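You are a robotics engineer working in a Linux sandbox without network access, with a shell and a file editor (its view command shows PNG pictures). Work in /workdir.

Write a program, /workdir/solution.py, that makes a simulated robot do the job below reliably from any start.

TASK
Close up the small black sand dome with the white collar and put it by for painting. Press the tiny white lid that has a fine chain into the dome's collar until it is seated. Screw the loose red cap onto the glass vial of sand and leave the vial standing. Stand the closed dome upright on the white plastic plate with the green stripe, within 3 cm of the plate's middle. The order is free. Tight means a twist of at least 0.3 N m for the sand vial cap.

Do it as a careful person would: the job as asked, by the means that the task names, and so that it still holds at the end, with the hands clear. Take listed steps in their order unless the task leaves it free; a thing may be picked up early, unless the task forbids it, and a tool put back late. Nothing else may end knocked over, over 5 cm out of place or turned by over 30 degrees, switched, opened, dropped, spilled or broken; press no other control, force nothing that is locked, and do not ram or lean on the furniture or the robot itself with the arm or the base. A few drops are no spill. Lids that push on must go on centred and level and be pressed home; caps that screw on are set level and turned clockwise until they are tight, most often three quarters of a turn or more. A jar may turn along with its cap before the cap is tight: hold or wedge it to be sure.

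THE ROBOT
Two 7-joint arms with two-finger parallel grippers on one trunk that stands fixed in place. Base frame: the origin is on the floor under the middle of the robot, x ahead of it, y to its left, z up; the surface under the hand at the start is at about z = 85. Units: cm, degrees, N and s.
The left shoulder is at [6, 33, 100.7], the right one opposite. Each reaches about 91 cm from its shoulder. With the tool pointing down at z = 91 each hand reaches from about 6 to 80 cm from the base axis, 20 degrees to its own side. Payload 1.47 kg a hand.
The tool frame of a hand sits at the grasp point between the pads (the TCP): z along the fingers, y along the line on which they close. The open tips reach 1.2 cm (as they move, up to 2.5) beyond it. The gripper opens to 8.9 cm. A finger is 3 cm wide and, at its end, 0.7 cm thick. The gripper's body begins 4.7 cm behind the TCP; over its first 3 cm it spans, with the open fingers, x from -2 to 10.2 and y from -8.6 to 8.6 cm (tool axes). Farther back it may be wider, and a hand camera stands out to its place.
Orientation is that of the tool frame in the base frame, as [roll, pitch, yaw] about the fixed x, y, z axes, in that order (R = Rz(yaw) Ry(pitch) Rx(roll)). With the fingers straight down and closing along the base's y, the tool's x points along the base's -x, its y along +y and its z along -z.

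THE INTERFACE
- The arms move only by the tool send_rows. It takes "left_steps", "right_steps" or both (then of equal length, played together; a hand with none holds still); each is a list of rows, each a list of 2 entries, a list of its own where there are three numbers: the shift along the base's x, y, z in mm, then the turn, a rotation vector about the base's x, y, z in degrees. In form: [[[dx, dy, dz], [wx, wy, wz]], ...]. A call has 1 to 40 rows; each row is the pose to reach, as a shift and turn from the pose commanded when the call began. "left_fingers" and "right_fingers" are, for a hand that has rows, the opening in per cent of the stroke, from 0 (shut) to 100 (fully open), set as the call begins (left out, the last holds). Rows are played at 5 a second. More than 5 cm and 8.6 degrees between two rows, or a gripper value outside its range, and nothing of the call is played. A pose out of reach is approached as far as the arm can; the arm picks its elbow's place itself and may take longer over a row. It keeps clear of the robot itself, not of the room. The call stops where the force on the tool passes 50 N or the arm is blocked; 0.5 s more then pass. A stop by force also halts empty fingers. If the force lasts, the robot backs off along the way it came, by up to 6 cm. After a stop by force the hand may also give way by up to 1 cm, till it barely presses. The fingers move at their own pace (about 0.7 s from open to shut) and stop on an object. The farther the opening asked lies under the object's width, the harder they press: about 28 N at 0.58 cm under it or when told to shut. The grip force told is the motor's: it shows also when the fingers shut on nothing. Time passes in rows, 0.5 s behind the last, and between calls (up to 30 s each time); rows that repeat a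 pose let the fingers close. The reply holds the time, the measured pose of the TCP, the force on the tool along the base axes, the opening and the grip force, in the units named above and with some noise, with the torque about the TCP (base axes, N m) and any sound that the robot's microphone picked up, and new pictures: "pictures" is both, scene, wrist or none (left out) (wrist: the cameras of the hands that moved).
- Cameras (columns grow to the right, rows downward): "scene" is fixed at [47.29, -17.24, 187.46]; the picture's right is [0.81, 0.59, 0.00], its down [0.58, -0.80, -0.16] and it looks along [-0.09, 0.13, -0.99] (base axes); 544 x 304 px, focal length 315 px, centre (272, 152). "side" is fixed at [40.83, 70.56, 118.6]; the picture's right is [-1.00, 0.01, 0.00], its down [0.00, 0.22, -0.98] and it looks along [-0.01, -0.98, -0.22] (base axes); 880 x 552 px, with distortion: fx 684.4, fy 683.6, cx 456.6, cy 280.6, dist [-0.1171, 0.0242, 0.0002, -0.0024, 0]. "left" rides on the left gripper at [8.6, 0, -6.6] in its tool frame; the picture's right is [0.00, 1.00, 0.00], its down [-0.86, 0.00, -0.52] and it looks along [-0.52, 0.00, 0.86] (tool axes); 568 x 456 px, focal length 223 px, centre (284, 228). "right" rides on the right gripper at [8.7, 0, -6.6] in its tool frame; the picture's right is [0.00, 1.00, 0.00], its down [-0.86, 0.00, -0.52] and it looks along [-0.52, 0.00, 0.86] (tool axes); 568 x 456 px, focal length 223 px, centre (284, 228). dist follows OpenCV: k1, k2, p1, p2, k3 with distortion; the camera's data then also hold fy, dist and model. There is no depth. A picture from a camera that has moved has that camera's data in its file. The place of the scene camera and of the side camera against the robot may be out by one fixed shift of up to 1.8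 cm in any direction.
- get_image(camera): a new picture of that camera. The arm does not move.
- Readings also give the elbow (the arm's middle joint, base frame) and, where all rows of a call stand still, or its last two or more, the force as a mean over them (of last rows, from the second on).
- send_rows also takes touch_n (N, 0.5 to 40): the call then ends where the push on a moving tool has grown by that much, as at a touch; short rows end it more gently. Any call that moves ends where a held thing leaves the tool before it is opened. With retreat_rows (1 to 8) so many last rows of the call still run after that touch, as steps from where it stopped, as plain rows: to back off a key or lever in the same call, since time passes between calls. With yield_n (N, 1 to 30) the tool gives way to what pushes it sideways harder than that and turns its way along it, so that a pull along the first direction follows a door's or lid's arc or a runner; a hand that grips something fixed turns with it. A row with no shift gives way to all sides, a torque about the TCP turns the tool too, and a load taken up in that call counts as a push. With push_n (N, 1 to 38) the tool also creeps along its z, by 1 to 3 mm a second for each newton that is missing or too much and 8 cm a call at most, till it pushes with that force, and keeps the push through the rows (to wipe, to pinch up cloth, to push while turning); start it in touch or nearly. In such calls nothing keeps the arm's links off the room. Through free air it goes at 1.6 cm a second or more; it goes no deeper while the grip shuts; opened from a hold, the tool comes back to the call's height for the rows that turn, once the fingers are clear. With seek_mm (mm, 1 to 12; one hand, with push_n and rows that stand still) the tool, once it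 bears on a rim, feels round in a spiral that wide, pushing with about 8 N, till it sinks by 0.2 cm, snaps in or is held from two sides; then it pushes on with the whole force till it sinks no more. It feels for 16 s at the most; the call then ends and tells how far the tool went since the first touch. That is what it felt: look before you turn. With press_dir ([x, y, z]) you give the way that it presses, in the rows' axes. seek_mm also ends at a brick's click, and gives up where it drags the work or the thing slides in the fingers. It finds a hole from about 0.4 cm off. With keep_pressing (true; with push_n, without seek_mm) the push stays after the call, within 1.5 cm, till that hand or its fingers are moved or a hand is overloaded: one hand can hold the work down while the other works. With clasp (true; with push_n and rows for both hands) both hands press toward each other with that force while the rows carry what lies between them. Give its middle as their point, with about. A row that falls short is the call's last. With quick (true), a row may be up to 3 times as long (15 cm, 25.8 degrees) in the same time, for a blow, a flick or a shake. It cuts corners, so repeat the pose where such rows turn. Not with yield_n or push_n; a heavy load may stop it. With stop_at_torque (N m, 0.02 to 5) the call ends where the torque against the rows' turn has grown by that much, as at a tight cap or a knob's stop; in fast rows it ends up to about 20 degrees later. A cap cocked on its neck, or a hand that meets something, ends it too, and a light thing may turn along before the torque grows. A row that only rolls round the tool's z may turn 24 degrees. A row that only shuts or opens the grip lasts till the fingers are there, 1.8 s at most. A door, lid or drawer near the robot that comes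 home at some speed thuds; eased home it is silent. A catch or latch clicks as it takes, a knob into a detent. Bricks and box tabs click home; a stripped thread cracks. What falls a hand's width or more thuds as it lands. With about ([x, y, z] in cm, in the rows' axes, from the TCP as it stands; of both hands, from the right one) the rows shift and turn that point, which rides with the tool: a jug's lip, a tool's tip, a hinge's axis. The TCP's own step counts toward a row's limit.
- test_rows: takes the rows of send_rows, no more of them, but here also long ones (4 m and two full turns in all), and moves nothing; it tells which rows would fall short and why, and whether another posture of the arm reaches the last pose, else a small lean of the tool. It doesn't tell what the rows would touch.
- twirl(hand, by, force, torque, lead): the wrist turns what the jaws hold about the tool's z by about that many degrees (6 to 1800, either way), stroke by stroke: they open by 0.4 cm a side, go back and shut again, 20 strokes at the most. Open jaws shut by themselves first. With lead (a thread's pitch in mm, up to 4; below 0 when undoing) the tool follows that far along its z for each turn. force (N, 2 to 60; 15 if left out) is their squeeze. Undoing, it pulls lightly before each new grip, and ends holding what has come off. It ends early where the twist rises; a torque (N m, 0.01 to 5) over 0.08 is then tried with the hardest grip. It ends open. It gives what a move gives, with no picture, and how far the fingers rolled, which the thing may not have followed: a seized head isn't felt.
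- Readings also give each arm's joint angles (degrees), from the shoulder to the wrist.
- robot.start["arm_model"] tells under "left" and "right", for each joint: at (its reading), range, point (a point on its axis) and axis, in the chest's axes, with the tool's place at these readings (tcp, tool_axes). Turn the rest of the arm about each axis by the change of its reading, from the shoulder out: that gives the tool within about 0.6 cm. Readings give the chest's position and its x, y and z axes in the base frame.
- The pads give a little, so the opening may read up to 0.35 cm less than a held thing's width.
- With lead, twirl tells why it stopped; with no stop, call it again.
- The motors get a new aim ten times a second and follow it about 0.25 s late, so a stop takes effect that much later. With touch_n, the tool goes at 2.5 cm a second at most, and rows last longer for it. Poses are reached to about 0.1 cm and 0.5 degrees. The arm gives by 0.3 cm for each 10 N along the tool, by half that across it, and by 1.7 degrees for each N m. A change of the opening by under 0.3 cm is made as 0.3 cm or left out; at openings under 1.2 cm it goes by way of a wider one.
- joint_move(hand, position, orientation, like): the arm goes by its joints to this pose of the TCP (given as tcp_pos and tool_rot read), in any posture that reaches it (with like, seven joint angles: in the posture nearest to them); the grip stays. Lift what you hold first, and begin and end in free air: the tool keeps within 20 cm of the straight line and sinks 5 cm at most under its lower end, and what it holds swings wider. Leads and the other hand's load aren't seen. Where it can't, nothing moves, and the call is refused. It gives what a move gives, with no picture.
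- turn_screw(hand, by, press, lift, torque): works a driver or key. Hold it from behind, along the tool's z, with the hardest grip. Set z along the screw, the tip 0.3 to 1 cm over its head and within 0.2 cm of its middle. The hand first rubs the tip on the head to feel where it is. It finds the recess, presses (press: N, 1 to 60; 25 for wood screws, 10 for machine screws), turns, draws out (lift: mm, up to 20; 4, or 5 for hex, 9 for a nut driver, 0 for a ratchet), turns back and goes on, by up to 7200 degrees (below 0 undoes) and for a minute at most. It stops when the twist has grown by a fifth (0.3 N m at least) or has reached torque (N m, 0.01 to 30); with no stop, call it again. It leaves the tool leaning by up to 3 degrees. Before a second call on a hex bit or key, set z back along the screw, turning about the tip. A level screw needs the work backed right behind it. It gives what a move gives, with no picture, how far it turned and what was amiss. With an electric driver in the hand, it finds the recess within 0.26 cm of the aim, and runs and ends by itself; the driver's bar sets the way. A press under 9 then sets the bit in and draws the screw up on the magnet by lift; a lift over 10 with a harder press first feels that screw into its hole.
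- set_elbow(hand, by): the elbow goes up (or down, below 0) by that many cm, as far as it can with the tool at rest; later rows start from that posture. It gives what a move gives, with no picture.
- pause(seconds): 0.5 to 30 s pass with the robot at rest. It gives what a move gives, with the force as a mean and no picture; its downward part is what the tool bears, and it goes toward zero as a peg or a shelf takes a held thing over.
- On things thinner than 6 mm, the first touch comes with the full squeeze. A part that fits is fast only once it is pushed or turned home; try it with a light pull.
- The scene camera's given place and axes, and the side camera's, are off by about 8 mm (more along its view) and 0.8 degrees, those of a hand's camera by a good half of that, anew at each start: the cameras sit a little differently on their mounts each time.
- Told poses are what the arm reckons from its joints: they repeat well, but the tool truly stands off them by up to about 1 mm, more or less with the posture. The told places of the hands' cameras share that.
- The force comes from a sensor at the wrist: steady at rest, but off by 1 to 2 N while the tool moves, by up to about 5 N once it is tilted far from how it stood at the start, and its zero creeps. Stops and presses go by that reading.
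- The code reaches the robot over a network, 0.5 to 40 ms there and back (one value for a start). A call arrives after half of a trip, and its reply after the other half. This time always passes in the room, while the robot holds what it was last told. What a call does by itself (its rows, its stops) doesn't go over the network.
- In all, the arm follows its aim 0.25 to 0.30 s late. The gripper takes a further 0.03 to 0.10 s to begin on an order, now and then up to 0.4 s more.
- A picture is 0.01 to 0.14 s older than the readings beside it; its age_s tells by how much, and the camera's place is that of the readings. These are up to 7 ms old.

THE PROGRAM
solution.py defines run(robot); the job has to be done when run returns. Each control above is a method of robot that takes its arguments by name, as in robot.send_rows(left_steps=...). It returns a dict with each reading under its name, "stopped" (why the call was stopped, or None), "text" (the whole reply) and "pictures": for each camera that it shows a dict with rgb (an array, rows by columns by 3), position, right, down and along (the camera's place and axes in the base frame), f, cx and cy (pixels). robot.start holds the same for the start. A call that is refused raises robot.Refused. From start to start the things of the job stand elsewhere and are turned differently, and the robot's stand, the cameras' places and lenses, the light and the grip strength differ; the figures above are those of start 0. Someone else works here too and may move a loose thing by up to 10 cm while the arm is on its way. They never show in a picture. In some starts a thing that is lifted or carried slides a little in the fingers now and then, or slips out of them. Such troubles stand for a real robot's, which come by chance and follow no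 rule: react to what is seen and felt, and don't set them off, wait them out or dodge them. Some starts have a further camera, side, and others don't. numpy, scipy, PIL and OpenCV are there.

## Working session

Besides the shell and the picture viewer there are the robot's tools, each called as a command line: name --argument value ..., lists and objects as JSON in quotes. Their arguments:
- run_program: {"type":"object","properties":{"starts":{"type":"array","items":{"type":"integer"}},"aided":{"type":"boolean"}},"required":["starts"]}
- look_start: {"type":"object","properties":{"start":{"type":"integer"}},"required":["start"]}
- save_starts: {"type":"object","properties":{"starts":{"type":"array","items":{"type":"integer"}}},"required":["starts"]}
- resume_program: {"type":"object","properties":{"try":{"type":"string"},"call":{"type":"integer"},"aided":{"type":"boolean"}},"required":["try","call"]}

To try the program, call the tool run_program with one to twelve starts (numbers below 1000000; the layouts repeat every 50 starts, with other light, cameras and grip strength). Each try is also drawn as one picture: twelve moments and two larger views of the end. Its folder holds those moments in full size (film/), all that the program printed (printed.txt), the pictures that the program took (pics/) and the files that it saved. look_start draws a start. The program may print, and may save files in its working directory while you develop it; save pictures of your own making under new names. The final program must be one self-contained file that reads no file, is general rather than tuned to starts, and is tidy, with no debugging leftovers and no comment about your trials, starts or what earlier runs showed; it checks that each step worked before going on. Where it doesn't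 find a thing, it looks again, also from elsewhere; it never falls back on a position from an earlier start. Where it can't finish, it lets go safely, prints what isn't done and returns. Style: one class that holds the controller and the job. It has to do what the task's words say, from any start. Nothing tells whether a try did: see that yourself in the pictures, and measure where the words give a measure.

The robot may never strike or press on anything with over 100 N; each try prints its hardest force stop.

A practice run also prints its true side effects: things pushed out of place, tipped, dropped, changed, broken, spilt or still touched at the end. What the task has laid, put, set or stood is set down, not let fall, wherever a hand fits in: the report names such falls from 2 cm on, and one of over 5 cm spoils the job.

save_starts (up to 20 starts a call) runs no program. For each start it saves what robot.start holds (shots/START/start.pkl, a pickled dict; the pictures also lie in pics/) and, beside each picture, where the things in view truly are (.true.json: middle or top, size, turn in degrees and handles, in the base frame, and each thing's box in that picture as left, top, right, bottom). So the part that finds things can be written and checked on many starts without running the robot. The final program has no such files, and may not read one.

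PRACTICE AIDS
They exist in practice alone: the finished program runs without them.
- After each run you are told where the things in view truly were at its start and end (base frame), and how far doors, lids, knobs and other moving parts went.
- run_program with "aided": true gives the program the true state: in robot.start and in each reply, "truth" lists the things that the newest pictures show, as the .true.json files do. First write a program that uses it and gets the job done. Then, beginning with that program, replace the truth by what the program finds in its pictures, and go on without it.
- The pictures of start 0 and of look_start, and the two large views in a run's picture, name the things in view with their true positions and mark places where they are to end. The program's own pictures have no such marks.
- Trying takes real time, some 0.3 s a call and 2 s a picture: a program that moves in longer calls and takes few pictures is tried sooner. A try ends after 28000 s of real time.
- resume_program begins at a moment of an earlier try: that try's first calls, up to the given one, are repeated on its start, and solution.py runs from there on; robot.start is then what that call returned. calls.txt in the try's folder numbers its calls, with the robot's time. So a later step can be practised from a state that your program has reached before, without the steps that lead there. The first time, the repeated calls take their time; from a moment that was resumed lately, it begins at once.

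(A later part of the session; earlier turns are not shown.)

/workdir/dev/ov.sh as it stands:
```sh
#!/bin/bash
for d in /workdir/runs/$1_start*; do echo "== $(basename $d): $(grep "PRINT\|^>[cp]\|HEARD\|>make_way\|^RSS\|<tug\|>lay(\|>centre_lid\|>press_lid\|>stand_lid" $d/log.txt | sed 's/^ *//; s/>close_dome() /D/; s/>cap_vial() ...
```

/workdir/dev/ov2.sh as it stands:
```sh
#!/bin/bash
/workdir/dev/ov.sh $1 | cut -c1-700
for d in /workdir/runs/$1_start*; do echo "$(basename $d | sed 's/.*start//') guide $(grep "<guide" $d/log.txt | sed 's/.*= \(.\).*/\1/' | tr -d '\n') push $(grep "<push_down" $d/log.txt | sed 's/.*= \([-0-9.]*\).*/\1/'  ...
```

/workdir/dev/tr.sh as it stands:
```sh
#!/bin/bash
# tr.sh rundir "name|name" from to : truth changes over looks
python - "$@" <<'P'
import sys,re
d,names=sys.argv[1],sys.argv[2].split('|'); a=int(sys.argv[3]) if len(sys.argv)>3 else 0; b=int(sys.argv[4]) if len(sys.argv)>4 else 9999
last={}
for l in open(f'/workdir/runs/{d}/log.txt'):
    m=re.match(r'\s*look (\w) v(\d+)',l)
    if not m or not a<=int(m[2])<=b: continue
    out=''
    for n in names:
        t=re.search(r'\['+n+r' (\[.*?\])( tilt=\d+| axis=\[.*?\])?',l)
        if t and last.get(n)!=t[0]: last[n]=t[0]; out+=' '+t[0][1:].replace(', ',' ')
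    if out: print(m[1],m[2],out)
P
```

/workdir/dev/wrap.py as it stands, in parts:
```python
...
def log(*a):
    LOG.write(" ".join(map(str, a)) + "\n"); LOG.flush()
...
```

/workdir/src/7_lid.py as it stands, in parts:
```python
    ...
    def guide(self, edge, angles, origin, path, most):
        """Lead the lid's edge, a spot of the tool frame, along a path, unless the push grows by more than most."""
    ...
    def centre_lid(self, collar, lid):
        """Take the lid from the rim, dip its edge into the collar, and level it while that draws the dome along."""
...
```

run_program --starts '[150,151,152,153,154,155,156,157]' --aided true

```text
start 150: the program ran to its end; ended at 692 s after 299 calls; force stops 0; side effects: none; picture: runs/073_start150/film.png
truly, at the start (base frame, cm): sand dome middle [36.9, 5.0, 87.2], turned -89.0 degrees; sand vial middle [33.6, -18.5, 88.3], turned 174.0 degrees; styrene plate middle [45.9, -35.5, 85.2], turned 99.0 degrees; pin vice middle [56.7, -15.3, 85.4], turned 84.0 degrees; ruled memo pad middle [64.7, 13.5, 85.2], turned -128.0 degrees; steam dome middle [69.4, 10.6, 89.4], turned -124.0 degrees; sand vial cap middle [51.0, -23.0, 85.5], turned -90.0 degrees; red marking pen middle [63.7, 22.6, 85.3], turned 136.0 degrees; chained dome lid middle [68.6, 16.3, 86.0], turned 19.0 degrees; glue cap middle [72.2, 18.7, 92.0], turned -78.0 degrees; small parts bag middle [67.4, 21.4, 85.2]; needle file middle [56.7, 33.5, 85.1], turned -86.0 degrees; glue bottle middle [72.2, 18.7, 89.1], turned -78.0 degrees; cement brush cap middle [75.6, 13.7, 88.3], turned -94.0 degrees; engine black jar lid middle [70.0, -18.0, 88.8], turned -90.0 degrees; cement bottle middle [75.6, 13.7, 86.9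], turned -94.0 degrees
truly, at the end (base frame, cm): sand dome middle [46.0, -35.4, 87.5], turned -97.0 degrees; sand vial middle [33.6, -18.4, 88.3], turned 168.0 degrees; styrene plate middle [45.8, -35.5, 85.2], turned 99.0 degrees; chained dome lid middle [46.0, -35.4, 89.5], turned -109.0 degrees; sand vial cap middle [33.6, -18.4, 91.4], turned -106.0 degrees; needle file middle [56.7, 33.5, 85.1], turned -86.0 degrees; lid blank middle [58.0, 44.0, 85.5], turned -90.0 degrees; sanding block middle [61.0, -45.0, 86.5], turned -82.0 degrees; lid blank middle [59.5, 48.5, 85.5], turned -90.0 degrees; raw lid casting middle [58.0, 53.5, 85.7], turned -90.0 degrees; fine paint brush middle [60.0, -27.3, 85.3], turned 82.0 degrees; silicone lid mould middle [63.0, 35.0, 86.6], turned -90.0 degrees; raw lid casting middle [59.5, 57.5, 85.7], turned -90.0 degrees; part-a bottle cap middle [71.5, 45.0, 95.8], turned -80.0 degrees; soft dusting brush middle [64.5, -29.0, 85.5], turned 96.0 degrees; pin vice middle [56.7, -15.3, 85.4], turned 84.0 degrees
truly, parts that move: parts box lid turns from 0 (shut) to 105 (open) degrees: -0 at the start, -0 to -0 on the way, -0 at the end; smokebox door turns from 0 (shut) to 100 (open) degrees: 0 at the start, 0 to 0 on the way, 0 at the end; locomotive bell turns from 0 (shut) to 50 (open) degrees: 0 at the start, 0 to 0 on the way, 0 at the end; lid chain toggle turns from 0 (shut) to 110 (open) degrees: -9.2 at the start, -34.7 to 17.3 on the way, -0.4 at the end; first lid chain link turns from 0 (shut) to 110 (open) degrees: -50.5 at the start, -66.7 to -50.5 on the way, -50.5 at the end
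The lid snapped in and stands 0.68 cm over the collar.
The cap holds against a twist of 0.40 N m.
The dome stands 0.1 cm from the plate's middle.
All done.

start 151: the program ran to its end; ended at 666 s after 271 calls; force stops 0; side effects: none; picture: runs/073_start151/film.png
truly, at the start (base frame, cm): sand dome middle [55.9, 11.8, 87.2], turned -68.0 degrees; sand vial middle [49.5, -14.3, 88.3], turned 123.0 degrees; styrene plate middle [42.0, 5.5, 85.2], turned 64.0 degrees; sand vial cap middle [56.0, -13.0, 85.5], turned -90.0 degrees; brass wire offcut middle [61.0, 6.5, 85.2], turned -88.0 degrees; pin vice middle [61.7, -5.3, 85.4], turned 84.0 degrees; fine paint brush middle [64.9, -17.4, 85.3], turned 82.0 degrees; ruled memo pad middle [69.7, 23.5, 85.2], turned -128.0 degrees; steam dome middle [74.4, 20.6, 89.4], turned -124.0 degrees
truly, at the end (base frame, cm): sand dome middle [42.1, 5.4, 87.5], turned -61.0 degrees; sand vial middle [49.6, -14.2, 88.3], turned 123.0 degrees; styrene plate middle [42.0, 5.5, 85.2], turned 64.0 degrees; sand vial cap middle [49.6, -14.2, 91.4], turned -97.0 degrees; needle file middle [61.7, 43.5, 85.1], turned -86.0 degrees; chained dome lid middle [42.1, 5.4, 89.5], turned -117.0 degrees; sanding block middle [66.0, -35.0, 86.5], turned -82.0 degrees; lid blank middle [63.0, 54.0, 85.5], turned -90.0 degrees
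truly, parts that move: smokebox door turns from 0 (shut) to 100 (open) degrees: 0 at the start, 0 to 0 on the way, 0 at the end; near coupling rod turns from 0 (shut) to 360 (open) degrees: 0 at the start, 0 to 0 on the way, 0 at the end; lid chain toggle turns from 0 (shut) to 110 (open) degrees: -9.2 at the start, -43.6 to 10.5 on the way, -43.6 at the end; parts box lid turns from 0 (shut) to 105 (open) degrees: -0 at the start, -0 to -0 on the way, -0 at the end; first lid chain link turns from 0 (shut) to 110 (open) degrees: -47.6 at the start, -49.7 to -47.3 on the way, -47.7 at the end; bench lamp switch turns from -24 (shut) to 24 (open) degrees: 24 at the start, 24 to 24 on the way, 24 at the end
The lid snapped in and stands 0.65 cm over the collar.
The cap holds against a twist of 0.39 N m.
The dome stands 0.1 cm from the plate's middle.
All done.

start 152: the program ran to its end; ended at 668 s after 284 calls; force stops 0; side effects: none; picture: runs/073_start152/film.png
truly, at the start (base frame, cm): sand dome middle [37.4, 6.8, 87.2], turned 75.0 degrees; sand vial middle [48.3, -4.7, 88.3], turned -24.0 degrees; styrene plate middle [46.0, -32.0, 85.2], turned -2.0 degrees; sand vial cap middle [51.0, -23.0, 85.5], turned -90.0 degrees; brass wire offcut middle [56.0, -3.5, 85.2], turned -88.0 degrees; ruled memo pad middle [64.7, 13.5, 85.2], turned -128.0 degrees; pin vice middle [56.7, -15.3, 85.4], turned 84.0 degrees; steam dome middle [69.4, 10.6, 89.4], turned -124.0 degrees; red marking pen middle [63.7, 22.6, 85.3], turned 136.0 degrees; lid chain toggle middle [66.9, 15.4, 85.6], turned to -9.2 degrees (shut 0.0, open 110.0); needle file middle [56.7, 33.5, 85.1], turned -86.0 degrees; chained dome lid middle [68.6, 16.3,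 86.0], turned 19.0 degrees; fine paint brush middle [59.9, -27.3, 85.3], turned 82.0 degrees; glue cap middle [72.2, 18.7, 92.0], turned -78.0 degrees; small parts bag middle [67.4, 21.4, 85.2]; glue bottle middle [72.2, 18.7, 89.1], turned -78.0 degrees
truly, at the end (base frame, cm): sand dome middle [46.0, -32.1, 87.5], turned 72.0 degrees; sand vial middle [47.9, -4.5, 88.3], turned -28.0 degrees; styrene plate middle [46.0, -32.0, 85.2], turned -2.0 degrees; chained dome lid middle [46.0, -32.0, 89.5], turned -120.0 degrees; lid chain toggle middle [45.9, -32.2, 86.5], turned to 0.4 degrees (shut 0.0, open 110.0); needle file middle [56.7, 33.5, 85.1], turned -86.0 degrees; sanding block middle [61.0, -45.0, 86.5], turned -82.0 degrees; fine paint brush middle [59.9, -27.3, 85.3], turned 82.0 degrees; silicone lid mould middle [63.0, 35.0, 86.6], turned -90.0 degrees; part-a bottle cap middle [71.5, 45.0, 95.8], turned -80.0 degrees; soft dusting brush middle [64.5, -29.0, 85.5], turned 96.0 degrees; pin vice middle [56.7, -15.3, 85.4], turned 84.0 degrees; sand vial cap middle [47.9, -4.5, 91.4], turned -84.0 degrees; mixing cup middle [61.0, 62.5, 87.4], turned -90.0 degrees
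truly, parts that move: lid chain toggle turns from 0 (shut) to 110 (open) degrees: -9.2 at the start, -32.5 to 11.8 on the way, 0.4 at the end; parts box lid turns from 0 (shut) to 105 (open) degrees: -0 at the start, -0 to -0 on the way, -0 at the end; smokebox door turns from 0 (shut) to 100 (open) degrees: 0 at the start, 0 to 0 on the way, 0 at the end; leading wheels turns from 0 (shut) to 360 (open) degrees: -0 at the start, -0 to -0 on the way, -0 at the end; first driving wheels turns from 0 (shut) to 360 (open) degrees: -0 at the start, -0 to -0 on the way, -0 at the end; first lid chain link turns from 0 (shut) to 110 (open) degrees: -48.2 at the start, -55.4 to -48.1 on the way, -48.4 at the end
The lid snapped in and stands 0.65 cm over the collar.
The cap holds against a twist of 0.38 N m.
The dome stands 0.0 cm from the plate's middle.
All done.

start 153: the program ran to its end; ended at 725 s after 323 calls; force stops 0; side effects: none; picture: runs/073_start153/film.png
truly, at the start (base frame, cm): sand dome middle [52.6, 8.5, 87.2], turned 170.0 degrees; sand vial middle [38.4, 4.2, 88.3], turned 139.0 degrees; styrene plate middle [40.7, -6.3, 85.2], turned 110.0 degrees; sand vial cap middle [56.0, -13.0, 85.5], turned -90.0 degrees; pin vice middle [61.7, -5.3, 85.4], turned 84.0 degrees; fine paint brush middle [65.0, -17.3, 85.3], turned 82.0 degrees; brass wire offcut middle [61.0, 6.5, 85.2], turned -88.0 degrees; soft dusting brush middle [69.5, -19.0, 85.5], turned 96.0 degrees
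truly, at the end (base frame, cm): sand dome middle [40.7, -6.3, 87.5], turned 161.0 degrees; sand vial middle [39.0, 4.2, 88.3], turned 140.0 degrees; styrene plate middle [40.7, -6.3, 85.2], turned 110.0 degrees; needle file middle [61.7, 43.5, 85.1], turned -86.0 degrees; chained dome lid middle [40.7, -6.3, 89.5], turned -120.0 degrees; sand vial cap middle [39.0, 4.2, 91.4], turned -88.0 degrees; sanding block middle [66.0, -35.0, 86.5], turned -82.0 degrees; lid chain toggle middle [40.5, -6.4, 86.5], turned to -0.0 degrees (shut 0.0, open 110.0); lid blank middle [63.0, 54.0, 85.5], turned -90.0 degrees
truly, parts that move: lid chain toggle turns from 0 (shut) to 110 (open) degrees: -9.2 at the start, -31.8 to 29.8 on the way, -0 at the end; near coupling rod turns from 0 (shut) to 360 (open) degrees: 0 at the start, 0 to 0 on the way, 0 at the end; parts box lid turns from 0 (shut) to 105 (open) degrees: -0 at the start, -0 to -0 on the way, -0 at the end; first lid chain link turns from 0 (shut) to 110 (open) degrees: -48.2 at the start, -48.2 to -47.9 on the way, -47.9 at the end
The lid snapped in and stands 0.67 cm over the collar.
The cap holds against a twist of 0.38 N m.
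The dome stands 0.1 cm from the plate's middle.
All done.

start 154: the program ran to its end; ended at 721 s after 294 calls; force stops 0; side effects: none; picture: runs/073_start154/film.png
truly, at the start (base frame, cm): sand dome middle [54.8, 8.5, 87.2], turned -120.0 degrees; sand vial middle [42.8, -21.9, 88.3], turned 72.0 degrees; styrene plate middle [44.4, -5.7, 85.2], turned 5.0 degrees; sand vial cap middle [56.0, -18.0, 85.5], turned -90.0 degrees; brass wire offcut middle [61.0, 1.5, 85.2], turned -88.0 degrees; pin vice middle [61.7, -10.3, 85.4], turned 84.0 degrees
truly, at the end (base frame, cm): sand dome middle [44.5, -5.6, 87.5], turned -116.0 degrees; sand vial middle [42.7, -21.9, 88.3], turned 71.0 degrees; styrene plate middle [44.4, -5.7, 85.2], turned 5.0 degrees; sand vial cap middle [42.7, -21.9, 91.4], turned -82.0 degrees; needle file middle [61.7, 38.5, 85.1], turned -86.0 degrees; sanding block middle [66.0, -40.0, 86.5], turned -82.0 degrees; chained dome lid middle [44.4, -5.6, 89.5], turned -104.0 degrees
truly, parts that move: lid chain toggle turns from 0 (shut) to 110 (open) degrees: -9.2 at the start, -10.2 to 34.4 on the way, 0 at the end; smokebox door turns from 0 (shut) to 100 (open) degrees: 0 at the start, 0 to 0 on the way, 0 at the end; first driving wheels turns from 0 (shut) to 360 (open) degrees: -0 at the start, -0 to -0 on the way, -0 at the end; parts box lid turns from 0 (shut) to 105 (open) degrees: -0 at the start, -0 to -0 on the way, -0 at the end; first lid chain link turns from 0 (shut) to 110 (open) degrees: -36.1 at the start, -36.4 to -36.1 on the way, -36.1 at the end
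The lid snapped in and stands 0.65 cm over the collar.
The cap holds against a twist of 0.38 N m.
The dome stands 0.0 cm from the plate's middle.
All done.

start 155: the program ran to its end; ended at 712 s after 292 calls; force stops 0; side effects: none; picture: runs/073_start155/film.png
truly, at the start (base frame, cm): sand dome middle [57.2, -5.8, 87.2], turned 63.0 degrees; sand vial middle [51.2, -13.2, 88.3], turned -29.0 degrees; styrene plate middle [44.3, -27.5, 85.2], turned -175.0 degrees; sand vial cap middle [56.0, -23.0, 85.5], turned -90.0 degrees; pin vice middle [61.7, -15.3, 85.4], turned 84.0 degrees; fine paint brush middle [64.9, -27.4, 85.3], turned 82.0 degrees; ruled memo pad middle [69.7, 13.5, 85.2], turned -128.0 degrees; soft dusting brush middle [69.5, -29.0, 85.5], turned 96.0 degrees; needle file middle [61.7, 33.5, 85.1], turned -86.0 degrees; red marking pen middle [68.7, 22.6, 85.3], turned 136.0 degrees; steam dome middle [74.4, 10.6, 89.4], turned -124.0 degrees; sanding block middle [66.0, -45.0, 86.5], turned -82.0 degrees; chained dome lid middle [73.6, 16.3, 86.0], turned 19.0 degrees; engine black jar lid middle [75.0, -18.0, 88.8], turned -90.0 degrees; small parts bag middle [72.4, 21.4, 85.2]; glue cap middle [77.2, 18.7, 92.0], turned -78.0 degrees
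truly, at the end (base frame, cm): sand dome middle [44.4, -27.6, 87.5], turned 65.0 degrees; sand vial middle [51.2, -13.2, 88.3], turned -28.0 degrees; styrene plate middle [44.3, -27.5, 85.2], turned -175.0 degrees; chained dome lid middle [44.4, -27.5, 89.5], turned -110.0 degrees; sand vial cap middle [51.2, -13.2, 91.4], turned -73.0 degrees; needle file middle [61.7, 33.5, 85.1], turned -86.0 degrees; lid blank middle [63.0, 44.0, 85.5], turned -90.0 degrees; lid blank middle [64.5, 48.5, 85.5], turned -90.0 degrees; sanding block middle [66.0, -45.0, 86.5], turned -82.0 degrees; raw lid casting middle [63.0, 53.5, 85.7], turned -90.0 degrees; fine paint brush middle [64.9, -27.4, 85.3], turned 82.0 degrees
truly, parts that move: lid chain toggle turns from 0 (shut) to 110 (open) degrees: -9.2 at the start, -110 to 10.9 on the way, -2.2 at the end; locomotive bell turns from 0 (shut) to 50 (open) degrees: 0 at the start, 0 to 0 on the way, 0 at the end; leading wheels turns from 0 (shut) to 360 (open) degrees: -0 at the start, -0 to -0 on the way, -0 at the end; smokebox door turns from 0 (shut) to 100 (open) degrees: 0 at the start, 0 to 0 on the way, 0 at the end; parts box lid turns from 0 (shut) to 105 (open) degrees: -0 at the start, -0 to -0 on the way, -0 at the end; first lid chain link turns from 0 (shut) to 110 (open) degrees: -45.1 at the start, -46 to -14.3 on the way, -14.6 at the end
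The lid snapped in and stands 0.67 cm over the collar.
The cap holds against a twist of 0.40 N m.
The dome stands 0.0 cm from the plate's middle.
All done.

start 156: the program ran to its end; ended at 907 s after 384 calls; force stops 0; side effects: none; picture: runs/073_start156/film.png
truly, at the start (base frame, cm): sand dome middle [52.3, 4.6, 87.2], turned -109.0 degrees; sand vial middle [41.9, 1.8, 88.3], turned 29.0 degrees; styrene plate middle [35.5, 14.5, 85.2], turned -54.0 degrees; sand vial cap middle [51.0, -13.0, 85.5], turned -90.0 degrees; needle file middle [56.7, 43.5, 85.1], turned -86.0 degrees; brass wire offcut middle [56.0, 6.5, 85.2], turned -88.0 degrees; pin vice middle [56.7, -5.3, 85.4], turned 84.0 degrees; ruled memo pad middle [64.7, 23.5, 85.2], turned -128.0 degrees; red marking pen middle [63.7, 32.6, 85.3], turned 136.0 degrees; steam dome middle [69.4, 20.6, 89.4], turned -124.0 degrees; fine paint brush middle [59.9, -17.3, 85.3], turned 82.0 degrees; lid chain toggle middle [66.9, 25.4, 85.6], turned to -9.2 degrees (shut 0.0, open 110.0); glue cap middle [72.2, 28.7, 92.0], turned -78.0 degrees; chained dome lid middle [68.6, 26.3, 86.0], turned 19.0 degrees; small parts bag middle [67.4, 31.4, 85.2]; silicone lid mould middle [63.0, 45.0, 86.6], turned -90.0 degrees
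truly, at the end (base frame, cm): sand dome middle [35.5, 14.6, 87.5], turned -113.0 degrees; sand vial middle [41.9, 1.8, 88.3], turned 30.0 degrees; styrene plate middle [35.5, 14.5, 85.2], turned -54.0 degrees; chained dome lid middle [35.4, 14.5, 89.5], turned -88.0 degrees; lid chain toggle middle [35.4, 14.3, 86.5], turned to -0.0 degrees (shut 0.0, open 110.0); needle file middle [56.7, 43.5, 85.1], turned -86.0 degrees; sanding block middle [61.0, -35.0, 86.5], turned -82.0 degrees; lid blank middle [58.0, 54.0, 85.5], turned -90.0 degrees; silicone lid mould middle [63.0, 45.0, 86.6], turned -90.0 degrees; red marking pen middle [63.7, 32.6, 85.3], turned 136.0 degrees; bench rag middle [64.3, -52.3, 85.1], its own corners [[56.7, -44.6, 85.1], [57.8, -60.4, 85.2], [71.5, -59.7, 85.1], [70.4, -44.0, 85.1]], 100% lying open; raw lid casting middle [58.0, 63.5, 85.7], turned -90.0 degrees; fine paint brush middle [59.9, -17.3, 85.3], turned 82.0 degrees; sand vial cap middle [41.9, 1.8, 91.4], turned -93.0 degrees
truly, parts that move: lid chain toggle turns from 0 (shut) to 110 (open) degrees: -9.2 at the start, -9.8 to 25.7 on the way, -0 at the end; smokebox door turns from 0 (shut) to 100 (open) degrees: 0 at the start, 0 to 0 on the way, 0 at the end; near coupling rod turns from 0 (shut) to 360 (open) degrees: 0 at the start, 0 to 0 on the way, 0 at the end; first driving wheels turns from 0 (shut) to 360 (open) degrees: -0 at the start, -0 to -0 on the way, -0 at the end; parts box lid turns from 0 (shut) to 105 (open) degrees: -0 at the start, -0 to -0 on the way, -0 at the end; first lid chain link turns from 0 (shut) to 110 (open) degrees: -47.6 at the start, -48.4 to -43.6 on the way, -43.9 at the end; second lid chain link turns from 0 (shut) to 110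 (open) degrees: 0.2 at the start, 0 to 0.2 on the way, 0 at the end; third lid chain link turns from 0 (shut) to 110 (open) degrees: 0 at the start, 0 to 0 on the way, -0 at the end
The lid snapped in and stands 0.62 cm over the collar.
The cap holds against a twist of 0.39 N m.
The dome stands 0.0 cm from the plate's middle.
All done.

start 157: the program ran to its end; ended at 851 s after 358 calls; force stops 0; side effects: none; picture: runs/073_start157/film.png
truly, at the start (base frame, cm): sand dome middle [46.4, -1.7, 87.2], turned -150.0 degrees; sand vial middle [47.5, 5.9, 88.3], turned 42.0 degrees; styrene plate middle [47.7, -21.4, 85.2], turned -87.0 degrees; sand vial cap middle [56.0, -18.0, 85.5], turned -90.0 degrees; brass wire offcut middle [61.0, 1.5, 85.2], turned -88.0 degrees; pin vice middle [61.7, -10.3, 85.4], turned 84.0 degrees; ruled memo pad middle [69.7, 18.5, 85.2], turned -128.0 degrees; steam dome middle [74.4, 15.6, 89.4], turned -124.0 degrees; fine paint brush middle [64.9, -22.4, 85.3], turned 82.0 degrees
truly, at the end (base frame, cm): sand dome middle [47.7, -21.3, 87.5], turned -149.0 degrees; sand vial middle [47.3, 5.8, 88.3], turned 42.0 degrees; styrene plate middle [47.7, -21.4, 85.2], turned -87.0 degrees; chained dome lid middle [47.6, -21.4, 89.5], turned -117.0 degrees; lid chain toggle middle [47.5, -21.5, 86.5], turned to 0.4 degrees (shut 0.0, open 110.0); needle file middle [61.7, 38.5, 85.1], turned -86.0 degrees; lid blank middle [63.0, 49.0, 85.5], turned -90.0 degrees; sanding block middle [66.0, -40.0, 86.5], turned -82.0 degrees; sand vial cap middle [47.3, 5.8, 91.4], turned -77.0 degrees; lid blank middle [64.5, 53.5, 85.5], turned -90.0 degrees; silicone lid mould middle [68.0, 40.0,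 86.6], turned -90.0 degrees
truly, parts that move: lid chain toggle turns from 0 (shut) to 110 (open) degrees: -9.2 at the start, -9.7 to 45 on the way, 0.4 at the end; locomotive bell turns from 0 (shut) to 50 (open) degrees: 0 at the start, 0 to 0 on the way, 0 at the end; smokebox door turns from 0 (shut) to 100 (open) degrees: 0 at the start, 0 to 0 on the way, 0 at the end; parts box lid turns from 0 (shut) to 105 (open) degrees: -0 at the start, -0 to -0 on the way, -0 at the end; first lid chain link turns from 0 (shut) to 110 (open) degrees: -48.3 at the start, -48.4 to -47.9 on the way, -47.9 at the end
The lid snapped in and stands 0.68 cm over the collar.
The cap holds against a twist of 0.40 N m.
The dome stands 0.0 cm from the plate's middle.
All done.
```

```bash
cd /workdir; dev/ov2.sh 073
```

```text
== 073_start150: D#24 tugT stand D#91 centre D#116 press HEARD snap The lid snapped in and stands 0.68 cm over the collar. D#132 V#140 The cap holds against a twist of 0.40 N m. V#228 P#234 lay#279 P#283 The dome stands 0.1 cm from the plate's middle. All done. RSS 298 CPU 75.494030247 
== 073_start151: D#27 tugT stand D#88 centre D#113 press HEARD snap The lid snapped in and stands 0.65 cm over the collar. D#129 V#137 The cap holds against a twist of 0.39 N m. V#208 P#214 lay#251 P#255 The dome stands 0.1 cm from the plate's middle. All done. RSS 299 CPU 72.154708248 
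== 073_start152: D#26 tugT stand D#93 centre D#118 press HEARD snap The lid snapped in and stands 0.65 cm over the collar. D#134 V#143 The cap holds against a twist of 0.38 N m. V#220 P#227 lay#264 P#268 The dome stands 0.0 cm from the plate's middle. All done. RSS 298 CPU 75.852353625 
== 073_start153: D#27 tugF tugT stand D#114 centre D#140 press HEARD snap The lid snapped in and stands 0.67 cm over the collar. D#156 V#164 The cap holds against a twist of 0.38 N m. V#249 P#258 lay#302 P#306 The dome stands 0.1 cm from the plate's middle. All done. RSS 299 CPU 76.195977089 
== 073_start154: D#25 tugT stand D#84 centre D#109 centre D#133 press HEARD snap The lid snapped in and stands 0.65 cm over the collar. D#149 V#157 The cap holds against a twist of 0.38 N m. V#228 P#234 lay#273 P#277 The dome stands 0.0 cm from the plate's middle. All done. RSS 300 CPU 77.600449657 
== 073_start155: D#24 tugF tugT stand D#108 centre D#134 press HEARD snap The lid snapped in and stands 0.67 cm over the collar. D#150 V#158 way#171 lay#185 V#189 The cap holds against a twist of 0.40 N m. V#263 !the left hand fell short V#268 P#274 The dome stands 0.0 cm from the plate's middle. All done. RSS 298 CPU 84.777017478 
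== 073_start156: D#27 tugT stand D#85 centre D#157 centre D#191 centre D#215 press HEARD snap The lid snapped in and stands 0.62 cm over the collar. D#231 V#239 The cap holds against a twist of 0.39 N m. V#319 P#325 lay#363 P#367 The dome stands 0.0 cm from the plate's middle. All done. RSS 300 CPU 82.193158637 
== 073_start157: D#25 tugT stand D#82 centre D#117 centre D#163 centre D#187 press HEARD snap The lid snapped in and stands 0.68 cm over the collar. D#211 V#219 The cap holds against a twist of 0.40 N m. V#291 P#297 lay#337 P#341 The dome stands 0.0 cm from the plate's middle. All done. RSS 298 CPU 82.549204315 
150 guide TT push 0.04 0.67 0.68  rim 89.35  T 85.02 lid [46.0 -35.4 89.5] tilt=1 cap [33.6 -18.4 91.4] tilt=0
151 guide TT push 0.02 0.64 0.65  rim 89.34  T 85.0 lid [42.1 5.4 89.5] tilt=1 cap [49.6 -14.2 91.4] tilt=0
152 guide TT push -0.08 0.64 0.65  rim 89.35  T 84.99 lid [46.0 -32.0 89.5] tilt=1 cap [47.9 -4.5 91.4] tilt=0
153 guide TT push 0.16 0.66 0.67  rim 89.32  T 84.98 lid [40.7 -6.3 89.5] tilt=1 cap [39.0 4.2 91.4] tilt=0
154 guide TTTT push -0.06 0.66 0.65  rim 89.33  T 84.97 lid [44.4 -5.6 89.5] tilt=1 cap [42.7 -21.9 91.4] tilt=0
155 guide TT push 0.01 0.66 0.67  rim 89.36  T 84.99 lid [44.4 -27.5 89.5] tilt=1 cap [51.2 -13.2 91.4] tilt=0
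156 guide TFFFFFFFTTTFTTTT push -0.10 0.64 0.62  rim 89.39  T 85.06 lid [35.4 14.5 89.5] tilt=1 cap [41.9 1.8 91.4] tilt=0
157 guide TFTTTFFFTTTT push -0.07 1.32 1.16 1.12 0.68  rim 89.27  T 84.91 lid [47.6 -21.4 89.5] tilt=1 cap [47.3 5.8 91.4] tilt=0
```

```bash
cd /workdir; cat > dev/cl.sh <<'E'
#!/bin/bash
# compact view of centring
awk '/>close_dome/{c=1} />cap_vial/{exit} c' /workdir/runs/$1/log.txt | awk '/>centre_lid/{f=1} f' | grep "centre_lid(\|<lid_on\|>guide\|mv l\|<guide\|holds\|look l\|<locate\|push_down =\|HEARD" | sed 's/  */ /g; s/\[ /[/g; s/ ([0-9.]*s)$//; s/.*>guide(\(\[[^]]*\]\),\[[^]]*\],\(\[[^]]*\]\),((\([0-9.]*\).*/guide \3 \1 \2/; s/ mv l #[0-9]* \[\(.*\)\] \[.*\] F \[.*, \(.*\)\] Tz.* g [0-9.]* \([0-9.]*\).*/    \1 F\2 g\3/; s/ look l v[0-9]* .*\(\[dome [^]]*\] tilt=[0-9]*\]\).*\(\[lid [^]]*\] tilt=[0-9]*\]\).*/\1 \2/' | grep -v "look l" | uniq | awk '/^    /{printf "%s |", $0; next} {print}' | sed 's/  */ /g' | cut -c1-260
E
chmod +x dev/cl.sh; dev/cl.sh 073_start154; echo; dev/cl.sh 073_start156
```

```text
 >centre_lid([54.5 8.61 89.33],[54.88 8.85 90.04 61.76 0. ]) #93 t=258
 54.89, 8.89, 92.52 F0.4 g0.0 | 54.87, 8.89, 92.1 F0.0 g0.1 | holds lid True 1.44 17.6
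guide 0.42 [-0.56 0. 2.83] [54.5 8.61 89.33]
 53.71, 8.99, 92.71 F-0.4 g17.4 | 53.71, 8.98, 92.32 F0.1 g17.4 | 53.73, 8.98, 92.25 F0.1 g17.5 | 53.72, 8.98, 92.14 F0.1 g16.8 | 53.7, 8.98, 92.03 F0.1 g17.7 | <guide = True
guide 0.60 [-0.56 0. 2.83] [54.5 8.61 89.33]
 53.59, 9.05, 92.04 F0.1 g17.2 | 53.38, 9.11, 92.03 F0.1 g17.8 | 54.07, 8.79, 92.14 F2.8 g17.5 | 54.09, 8.78, 92.15 F3.8 g17.9 | <guide = True
[dome [54.6, 8.6, 87.2] tilt=0] [lid [54.2, 8.7, 89.8] tilt=0]
 <locate = [54.43 8.64 89.38 0. 0. ]
 <lid_on_dome = [54.15 8.76 90.05 217.05 0. ]
 >centre_lid([54.43 8.64 89.33],[54.15 8.76 90.05 217.05 0. ]) #117 t=317
 54.17, 8.76, 92.61 F-0.1 g0.1 | 54.18, 8.77, 92.18 F0.4 g0.1 | holds lid True 1.44 17.7
guide 0.42 [-0.56 -0. 2.84] [54.43 8.64 89.33]
 53.68, 9.02, 92.66 F-0.2 g17.3 | 53.68, 9.02, 92.35 F-0.2 g17.1 | 53.68, 9.01, 92.26 F-0.1 g17.4 | 53.68, 9.02, 92.14 F0.2 g17.2 | 53.69, 9.02, 92.06 F-0.1 g17.3 | <guide = True
guide 0.60 [-0.56 -0. 2.84] [54.43 8.64 89.33]
 53.57, 9.07, 92.03 F-0.1 g17.5 | 53.32, 9.22, 92.03 F-0.3 g17.6 | 53.98, 8.83, 91.97 F-0.3 g17.0 | 53.99, 8.84, 91.9 F0.0 g17.6 | <guide = True
[dome [54.3, 8.7, 87.2] tilt=0] [lid [54.2, 8.6, 89.3] tilt=0]
 <locate = [54.13 8.76 89.31 0. 0. ]
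 <lid_on_dome = [54.13 8.76 89.75 76.89 0. ]
 54.11, 8.74, 93.34 F-0.3 g22.8 | HEARD snap
 54.19, 8.71, 92.42 F0.4 g21.9 | <push_down = 0.66
 54.04, 8.76, 93.3 F0.0 g22.6 | 54.07, 8.77, 92.41 F0.7 g21.9 | <push_down = 0.65
[dome [54.3, 8.7, 87.2] tilt=0] [lid [54.3, 8.6, 89.2] tilt=0]
 <locate = [54.17 8.73 89.34 0. 0. ]

 >centre_lid([52.48 4.48 89.39],[52.89 4.8 90.09 113.25 0. ]) #95 t=261
 52.82, 4.79, 92.61 F-0.2 g0.1 | 52.82, 4.79, 92.16 F-0.4 g0.1 | holds lid True 1.44 16.6
guide 0.42 [-0.56 0. 2.82] [52.48 4.48 89.39]
 51.64, 4.9, 92.69 F0.1 g16.9 | 51.65, 4.92, 92.34 F-0.3 g16.8 | 51.64, 4.9, 92.23 F-0.3 g16.7 | 51.65, 4.9, 92.16 F-0.4 g17.0 | 51.64, 4.92, 92.03 F-0.4 g16.8 | <guide = True
guide 0.60 [-0.56 0. 2.82] [52.48 4.48 89.39]
 51.55, 4.99, 92.05 F-0.6 g17.3 | 51.35, 5.12, 92.05 F-0.4 g16.7 | 52.0, 4.74, 92.17 F2.4 g16.5 | 52.05, 4.73, 92.17 F3.7 g16.8 | <guide = False
guide 0.42 [-0.56 0. 2.82] [52.1 4.71 89.39]
 51.3, 5.1, 92.74 F-0.4 g16.4 | 51.31, 5.1, 92.41 F-0.7 g17.0 | 51.32, 5.1, 92.32 F-0.6 g17.0 | 51.31, 5.11, 92.22 F-0.5 g16.6 | 51.29, 5.08, 92.15 F1.9 g17.1 | <guide = False
guide 0.42 [-0.56 0. 2.82] [52.1 4.84 89.39]
 51.27, 5.23, 92.76 F-0.6 g17.0 | 51.27, 5.22, 92.32 F-0.3 g17.1 | 51.27, 5.23, 92.23 F-0.2 g17.5 | 51.28, 5.22, 92.16 F0.1 g16.9 | 51.28, 5.22, 92.16 F2.2 g16.8 | <guide = False
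guide 0.42 [-0.56 0. 2.82] [51.98 4.65 89.39]
 51.17, 5.06, 92.67 F-0.7 g16.7 | 51.19, 5.04, 92.36 F-0.3 g17.1 | 51.21, 5.04, 92.27 F-0.4 g17.0 | 51.19, 5.04, 92.16 F-0.3 g17.8 | 51.19, 5.03, 92.14 F1.9 g16.8 | <guide = False
guide 0.42 [-0.56 0. 2.82] [52.21 4.64 89.39]
 51.45, 5.11, 92.68 F-0.4 g17.2 | 51.44, 5.1, 92.36 F-0.3 g17.0 | 51.43, 5.09, 92.25 F-0.3 g17.0 | 51.44, 5.09, 92.16 F-0.3 g16.7 | 51.44, 5.09, 92.16 F2.2 g16.5 | <guide = False
guide 0.42 [-0.56 0. 2.82] [52.2 4.79 89.39]
 51.41, 5.17, 92.68 F-0.2 g16.9 | 51.39, 5.17, 92.34 F-0.4 g16.6 | 51.39, 5.15, 92.26 F-0.3 g16.5 | 51.41, 5.16, 92.17 F0.0 g17.1 | 51.41, 5.16, 92.16 F2.2 g16.7 | <guide = False
guide 0.42 [-0.56 0. 2.82] [52.07 4.58 89.39]
 51.31, 5.0, 92.66 F-0.4 g17.2 | 51.29, 4.97, 92.34 F-0.5 g16.5 | 51.3, 4.99, 92.25 F-0.4 g17.0 | 51.3, 4.98, 92.18 F0.0 g16.7 | 51.3, 4.97, 92.17 F2.1 g16.6 | <guide = False
guide 0.42 [-0.56 0. 2.82] [51.98 4.78 89.39]
 51.18, 5.15, 92.74 F-0.6 g16.8 | 51.16, 5.15, 92.33 F-0.3 g16.3 | 51.16, 5.15, 92.34 F-0.2 g17.0 | 51.15, 5.15, 92.23 F-0.3 g16.9 | 51.18, 5.15, 92.15 F0.2 g16.0 | <guide = True
guide 0.60 [-0.56 0. 2.82] [51.98 4.78 89.39]
 51.07, 5.23, 92.14 F2.1 g16.6 | 50.83, 5.43, 92.11 F-0.2 g16.9 | 51.55, 4.99, 92.24 F3.4 g17.3 | 51.63, 4.94, 92.22 F4.3 g17.5 | <guide = True
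[dome [52.3, 4.6, 87.2] tilt=0] [lid [51.9, 4.8, 89.8] tilt=0]
 <locate = [52.28 4.64 89.42 0. 0. ]
 <lid_on_dome = [51.91 4.89 90.13 165.58 0. ]
 >centre_lid([52.28 4.64 89.39],[51.91 4.89 90.13 165.58 0. ]) #165 t=416
 51.83, 4.84, 92.64 F-0.4 g0.1 | 51.81, 4.84, 92.28 F-0.3 g0.0 | holds lid True 1.4 16.6
guide 0.42 [-0.56 0. 2.86] [52.28 4.64 89.39]
 51.45, 5.05, 92.79 F-0.7 g16.4 | 51.43, 5.03, 92.43 F-0.5 g16.9 | 51.42, 5.04, 92.35 F-0.5 g17.0 | 51.43, 5.03, 92.24 F-0.2 g17.1 | 51.46, 5.01, 92.13 F-0.5 g17.8 | <guide = True
guide 0.60 [-0.56 0. 2.86] [52.28 4.64 89.39]
 51.34, 5.13, 92.13 F-0.5 g17.2 | 51.14, 5.22, 92.15 F-0.6 g17.0 | 51.83, 4.85, 92.23 F2.3 g17.0 | 51.9, 4.83, 92.22 F3.6 g17.5 | <guide = False
guide 0.42 [-0.56 0. 2.86] [51.9 4.87 89.39]
 51.09, 5.26, 92.75 F-0.4 g17.1 | 51.07, 5.27, 92.42 F-0.4 g17.2 | 51.08, 5.28, 92.33 F-0.4 g17.1 | 51.06, 5.28, 92.23 F-0.4 g16.8 | 51.06, 5.27, 92.19 F1.0 g17.1 | <guide = True
guide 0.60 [-0.56 0. 2.86] [51.9 4.87 89.39]
 50.87, 5.38, 92.17 F1.8 g16.9 | 50.77, 5.45, 92.18 F-0.3 g17.1 | 51.4, 5.09, 92.23 F2.2 g16.8 | 51.48, 5.08, 92.24 F3.2 g16.7 | <guide = True
[dome [52.2, 4.7, 87.2] tilt=0] [lid [51.7, 4.9, 89.8] tilt=0]
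 <locate = [52.13 4.77 89.41 0. 0. ]
 <lid_on_dome = [51.68 5.02 90.1 179.53 0. ]
 >centre_lid([52.13 4.77 89.39],[51.68 5.02 90.1 179.53 0. ]) #199 t=500
 51.67, 4.93, 92.58 F-0.3 g0.1 | 51.64, 4.97, 92.23 F-0.4 g0.0 | holds lid True 1.4 17.2
guide 0.42 [-0.56 0. 2.83] [52.13 4.77 89.39]
 51.38, 5.16, 92.72 F-0.4 g16.5 | 51.38, 5.16, 92.39 F-0.5 g16.7 | 51.37, 5.15, 92.28 F-0.4 g16.6 | 51.34, 5.17, 92.21 F-0.4 g16.7 | 51.37, 5.16, 92.1 F-0.3 g17.1 | <guide = True
guide 0.60 [-0.56 0. 2.83] [52.13 4.77 89.39]
 51.15, 5.27, 92.12 F-0.5 g17.1 | 51.05, 5.37, 92.12 F-0.3 g16.6 | 51.66, 4.93, 92.03 F-0.4 g16.6 | 51.65, 4.96, 91.94 F-0.3 g17.0 | <guide = True
[dome [51.7, 5.0, 87.2] tilt=0] [lid [51.7, 4.9, 89.3] tilt=0]
 <locate = [51.68 5.02 89.39 0. 0. ]
 <lid_on_dome = [51.71 5.01 89.79 198.17 0. ]
 51.58, 4.99, 93.41 F-0.3 g22.5 | HEARD snap
 51.7, 4.92, 92.46 F0.6 g22.1 | <push_down = 0.64
 51.61, 5.03, 93.37 F-0.4 g22.9 | 51.56, 5.05, 92.44 F0.2 g22.1 | <push_down = 0.62
[dome [51.8, 4.9, 87.2] tilt=0] [lid [51.7, 4.9, 89.2] tilt=0]
 <locate = [51.71 4.99 89.4 0. 0. ]
```

```bash
cd /workdir; dev/cl.sh 073_start157; grep -B3 -A8 "fell short" runs/073_start155/log.txt | cut -c1-330 | head -24
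```

```text
 >centre_lid([46.03 -1.53 89.27],[46.41 -1.17 89.94 42.38 0. ]) #91 t=253
 46.37, -1.13, 92.43 F0.2 g0.1 | 46.36, -1.12, 92.03 F0.0 g0.1 | holds lid True 1.44 17.8
guide 0.42 [-0.56 0. 2.8 ] [46.03 -1.53 89.27]
 45.34, -0.92, 92.59 F0.0 g18.7 | 45.35, -0.92, 92.24 F0.1 g17.9 | 45.34, -0.91, 92.15 F0.1 g17.8 | 45.33, -0.92, 92.04 F-0.1 g18.1 | 45.33, -0.9, 91.97 F0.1 g18.0 | <guide = True
guide 0.60 [-0.56 0. 2.8 ] [46.03 -1.53 89.27]
 45.19, -0.78, 91.97 F0.1 g18.3 | 45.13, -0.72, 91.97 F0.3 g17.8 | 45.59, -1.18, 92.03 F2.7 g18.1 | 45.61, -1.23, 92.03 F4.2 g18.0 | <guide = False
guide 0.42 [-0.56 0. 2.8 ] [45.69 -1.25 89.27]
 44.98, -0.68, 92.64 F0.1 g17.9 | 44.99, -0.66, 92.28 F-0.2 g17.3 | 45.01, -0.66, 92.2 F0.1 g18.0 | 45.01, -0.67, 92.1 F0.2 g17.6 | 45.01, -0.66, 92.0 F0.4 g18.3 | <guide = True
guide 0.60 [-0.56 0. 2.8 ] [45.69 -1.25 89.27]
 44.84, -0.53, 91.98 F0.2 g17.7 | 44.7, -0.4, 92.0 F0.2 g18.3 | 45.29, -0.93, 92.04 F2.7 g18.3 | 45.32, -0.98, 92.03 F3.9 g18.7 | <guide = True
[dome [45.9, -1.5, 87.2] tilt=0] [lid [45.6, -1.1, 89.8] tilt=0]
 <locate = [45.7 -1.51 89.3 0. 0. ]
 <lid_on_dome = [45.37 -1.12 89.97 145.08 0. ]
 >centre_lid([45.7 -1.51 89.27],[45.37 -1.12 89.97 145.08 0. ]) #125 t=334
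 45.34, -1.09, 92.5 F0.2 g0.1 | 45.33, -1.05, 92.09 F0.1 g0.0 | holds lid True 1.44 18.6
guide 0.42 [-0.56 0. 2.83] [45.7 -1.51 89.27]
 45.03, -0.86, 92.65 F-0.2 g17.8 | 45.03, -0.88, 92.32 F0.2 g17.7 | 45.02, -0.88, 92.22 F0.1 g17.9 | 45.04, -0.87, 92.1 F0.3 g18.1 | 45.03, -0.88, 92.03 F0.2 g17.8 | <guide = True
guide 0.60 [-0.56 0. 2.83] [45.7 -1.51 89.27]
 44.87, -0.77, 92.01 F0.0 g18.0 | 44.72, -0.61, 91.98 F0.0 g18.1 | 45.3, -1.14, 92.1 F3.2 g18.1 | 45.32, -1.18, 92.09 F4.1 g17.8 | <guide = False
guide 0.42 [-0.56 0. 2.83] [45.36 -1.23 89.27]
 44.65, -0.6, 92.58 F0.0 g18.3 | 44.65, -0.6, 92.25 F0.1 g18.0 | 44.63, -0.58, 92.16 F0.1 g17.7 | 44.66, -0.6, 92.07 F0.2 g18.2 | 44.66, -0.6, 92.04 F1.8 g17.5 | <guide = False
guide 0.42 [-0.56 0. 2.83] [45.38 -1.1 89.27]
 44.68, -0.48, 92.58 F-0.2 g17.6 | 44.67, -0.45, 92.25 F0.1 g18.2 | 44.66, -0.47, 92.15 F-0.1 g17.8 | 44.66, -0.45, 92.03 F-0.3 g17.5 | 44.68, -0.45, 92.01 F1.7 g18.1 | <guide = False
guide 0.42 [-0.56 0. 2.83] [45.24 -1.27 89.27]
 44.56, -0.66, 92.67 F-0.4 g18.6 | 44.52, -0.64, 92.25 F-0.1 g18.1 | 44.51, -0.65, 92.14 F-0.1 g17.5 | 44.53, -0.65, 92.04 F0.0 g18.1 | 44.54, -0.65, 92.05 F0.0 g17.9 | <guide = True
guide 0.60 [-0.56 0. 2.83] [45.24 -1.27 89.27]
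 44.4, -0.51, 92.04 F0.3 g17.6 | 44.26, -0.39, 92.04 F0.1 g17.8 | 44.85, -0.85, 92.12 F2.7 g17.6 | 44.89, -0.9, 92.11 F3.5 g18.4 | <guide = True
[dome [45.6, -1.5, 87.2] tilt=0] [lid [45.2, -1.2, 89.8] tilt=0]
 <locate = [45.4 -1.52 89.31 0. 0. ]
 <lid_on_dome = [45.05 -1.18 89.99 143.52 0. ]
 >centre_lid([45.4 -1.52 89.27],[45.05 -1.18 89.99 143.52 0. ]) #171 t=440
 45.01, -1.11, 92.55 F-0.1 g0.0 | 45.0, -1.09, 92.09 F0.2 g0.1 | holds lid True 1.44 18.3
guide 0.42 [-0.56 0. 2.84] [45.4 -1.52 89.27]
 44.72, -0.84, 92.68 F0.2 g18.0 | 44.66, -0.92, 92.35 F-0.2 g17.9 | 44.65, -0.92, 92.27 F-0.1 g17.8 | 44.67, -0.91, 92.17 F-0.1 g17.8 | 44.67, -0.92, 92.03 F0.0 g18.0 | <guide = True
guide 0.60 [-0.56 0. 2.84] [45.4 -1.52 89.27]
 44.51, -0.78, 92.06 F0.2 g18.7 | 44.35, -0.63, 92.05 F0.0 g17.8 | 44.99, -1.12, 92.12 F2.8 g17.8 | 44.99, -1.19, 92.07 F3.8 g17.2 | <guide = True
[dome [45.6, -1.6, 87.2] tilt=0] [lid [45.2, -1.3, 89.8] tilt=0]
 <locate = [45.35 -1.58 89.31 0. 0. ]
 <lid_on_dome = [45.05 -1.32 90. 191.6 0. ]
 45.29, -1.5, 93.32 F0.0 g22.1 | 45.39, -1.61, 93.02 F0.9 g22.5 | <push_down = 1.32
 45.26, -1.5, 93.22 F-0.1 g22.6 | 45.63, -1.82, 92.86 F-0.1 g23.2 | <push_down = 1.16
 45.38, -1.61, 93.32 F-0.2 g22.1 | 45.82, -2.16, 92.82 F2.6 g22.9 | <push_down = 1.12
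 45.39, -1.63, 93.17 F-0.5 g22.4 | HEARD snap
 45.4, -1.61, 92.38 F0.2 g22.1 | <push_down = 0.68
[dome [45.6, -1.6, 87.2] tilt=0] [lid [45.5, -1.6, 89.2] tilt=0]
 <locate = [45.35 -1.57 89.26 0. 0. ]
left_ft_torque: [-0.02, 0.06, 0.0]
left_finger_gap: 8.85
left_finger_force: 
      !inspect Setback('the left hand fell short') #264
    !locate Setback('the left hand fell short') #264
  !cap_vial Setback('the left hand fell short') #264
PRINT Setback: the left hand fell short
>recover() #264 t=650
  >let_go(right) #264 t=650
  >unwind(right) #264 t=650
  >let_go(left) #264 t=650
    mv l #266 [52.87, -9.78, 97.14] [ 59. -13.   0.] F [0.3, 0.2, 0.0] Tz -0.01 g 8.85 0.0  [175 -64 -93  70 -54  88 -54] [ 53.2  -9.2 100.7  59.5 -13.1   0.3] clock: 653.2
left_tcp_pos: [52.87, -9.78, 97.14]
left_tool_rot: [179.7, -13.1, -120.6]
left_contact_force: [0.3, 0.2, 0.0]
left_ft_torque: [-0.03, 0.07, -0.01]
left_finger_gap: 8.85
left_finger_force:
    !let_go Setback('the left hand fell short') #266
  >unwind(left) #266 t=653
    mv l #267 [53.08, -9.66, 99.52] [ 65. -13.   0.] F [0.3, 0.2, 0.2] Tz 0.0 g 8.85 0.2  [176 -61 -94  69 -51  88 -50] [ 52.9  -9.8 112.   89.4 -13.1   0.3] clock: 654.0
left_tcp_pos: [53.08, -9.66, 99.52]
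left_tool_rot: [179.7, -13.1, -114.9]
left_contact_force: [0.3, 0.2, 0.2]
```

```bash
cd /workdir; grep -n "^LEVELLING\|^DIPPING" runs/05[89]_start111/solution.py; sed -n '/def guide/,/def push_down/p' runs/059_start111/solution.py; grep -A8 ">guide.*((0.[3-8]" runs/054_start108/log.txt | cut -c1-170 | head -20
```

```text
runs/058_start111/solution.py:49:DIPPING = [(0.42, 0.5, 20), (0.42, 0.15, 20), (0.42, 0.05, 20), (0.42, -0.05, 20), (0.42, -0.14, 20)]
runs/058_start111/solution.py:50:LEVELLING = [(0.6, -0.14, 20), (0.8, -0.13, 20), (0.93, -0.13, 10), (1.05, -0.14, 0), (1.05, -0.25, 0)]
runs/059_start111/solution.py:49:DIPPING = [(0.42, 0.5, 20), (0.42, 0.15, 20), (0.42, 0.05, 20), (0.42, -0.05, 20), (0.42, -0.14, 20)]
runs/059_start111/solution.py:50:LEVELLING = [(0.6, -0.14, 20), (0.8, -0.13, 20), (0.93, -0.13, 10), (1.05, -0.14, 0), (1.05, -0.25, 0)]
    def guide(self, edge, angles, origin, path, most):
        """Lead the lid's edge, a point in the tool frame, along a path. Gives up where the push has grown by so much."""
        pushes = []
        for along, height, tilt in path:
            leaning = angles - [0, tilt, 0]
            place = origin + along * heading(angles[0]) + height * UP - attitude(leaning) @ edge
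            self.move("left", place, leaning, step=0.06, turn=1.5, hold=3)
            pushes.append(self.state["left_contact_force"][2])
            if pushes[-1] > pushes[0] + most:
                return False
        return True

    def centre_lid(self, collar, lid):
        """Take the lid where it stands on the rim, dip its edge into the collar, and level it while that draws the dome."""
        self.pick("left", "lid", lid, under="dome")
        (place, axes), angles = self.pose("left"), self.aim["left"][1]
        edge = (np.append(lid[:2], collar[2]) + LID[0, 1] * heading(angles[0]) - place) @ axes * [1, 0, 1]
        for offset in [0, *0.13 * heading(angles[0] + np.array([300, 60, 180, 250, 110, 0]))]:
            self.shift("left", 0.6 * UP, step=0.2)
            if self.guide(edge, angles, collar + offset, DIPPING, 0.9):
                if self.guide(edge, angles, collar + offset, LEVELLING, 4):
                    return self.let_go("left")
                break
        self.thread_lid(collar)

    def push_down(self, collar, force):
    >guide([-0.58 -0.    2.84],[137.  -0.   0.],[42.08  6.78 89.34],((0.32,0.50,20,0),(0.32,-0.13,20,8))) #135 t=368
      mv l #136 [41.5, 7.3, 92.08] [137. -20.   0.] F [-0.7, -0.4, 0.9] Tz 0.06 g 1.44 17.8    
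    <guide = True (0.0s)
    >guide([-0.58 -0.    2.84],[137.  -0.   0.],[42.08  6.78 89.34],((0.32,-0.13,20,8),(0.80,-0.12,20,10),(1.05,-0.14,0,14),(1.05,-0.25,0,3))) #136 t=372
      mv l #137 [41.78, 7.1, 91.87] [137.  -0.   0.] F [-0.3, 0.6, 0.2] Tz -0.01 g 1.44 16.6    
    <guide = True (0.0s)
    >let_go(left) #137 t=378
<close_dome = False (4.1s)
>close_dome() #139 t=383
  >locate(left,dome) #139 t=383
    >inspect(left,dome,[42.08  6.78 89.37  0.    0.  ]) #139 t=383
      look l v141 [44.4  8.7 98.5 40.   0.   0. ] [dome [41.7, 7.1, 87.2] tilt=0] [vial [45.3, 1.3, 88.3] tilt=0] [plate [33.8, -26.3, 85.2] tilt=0] [lid [41.7, 7.2, 89.3
```

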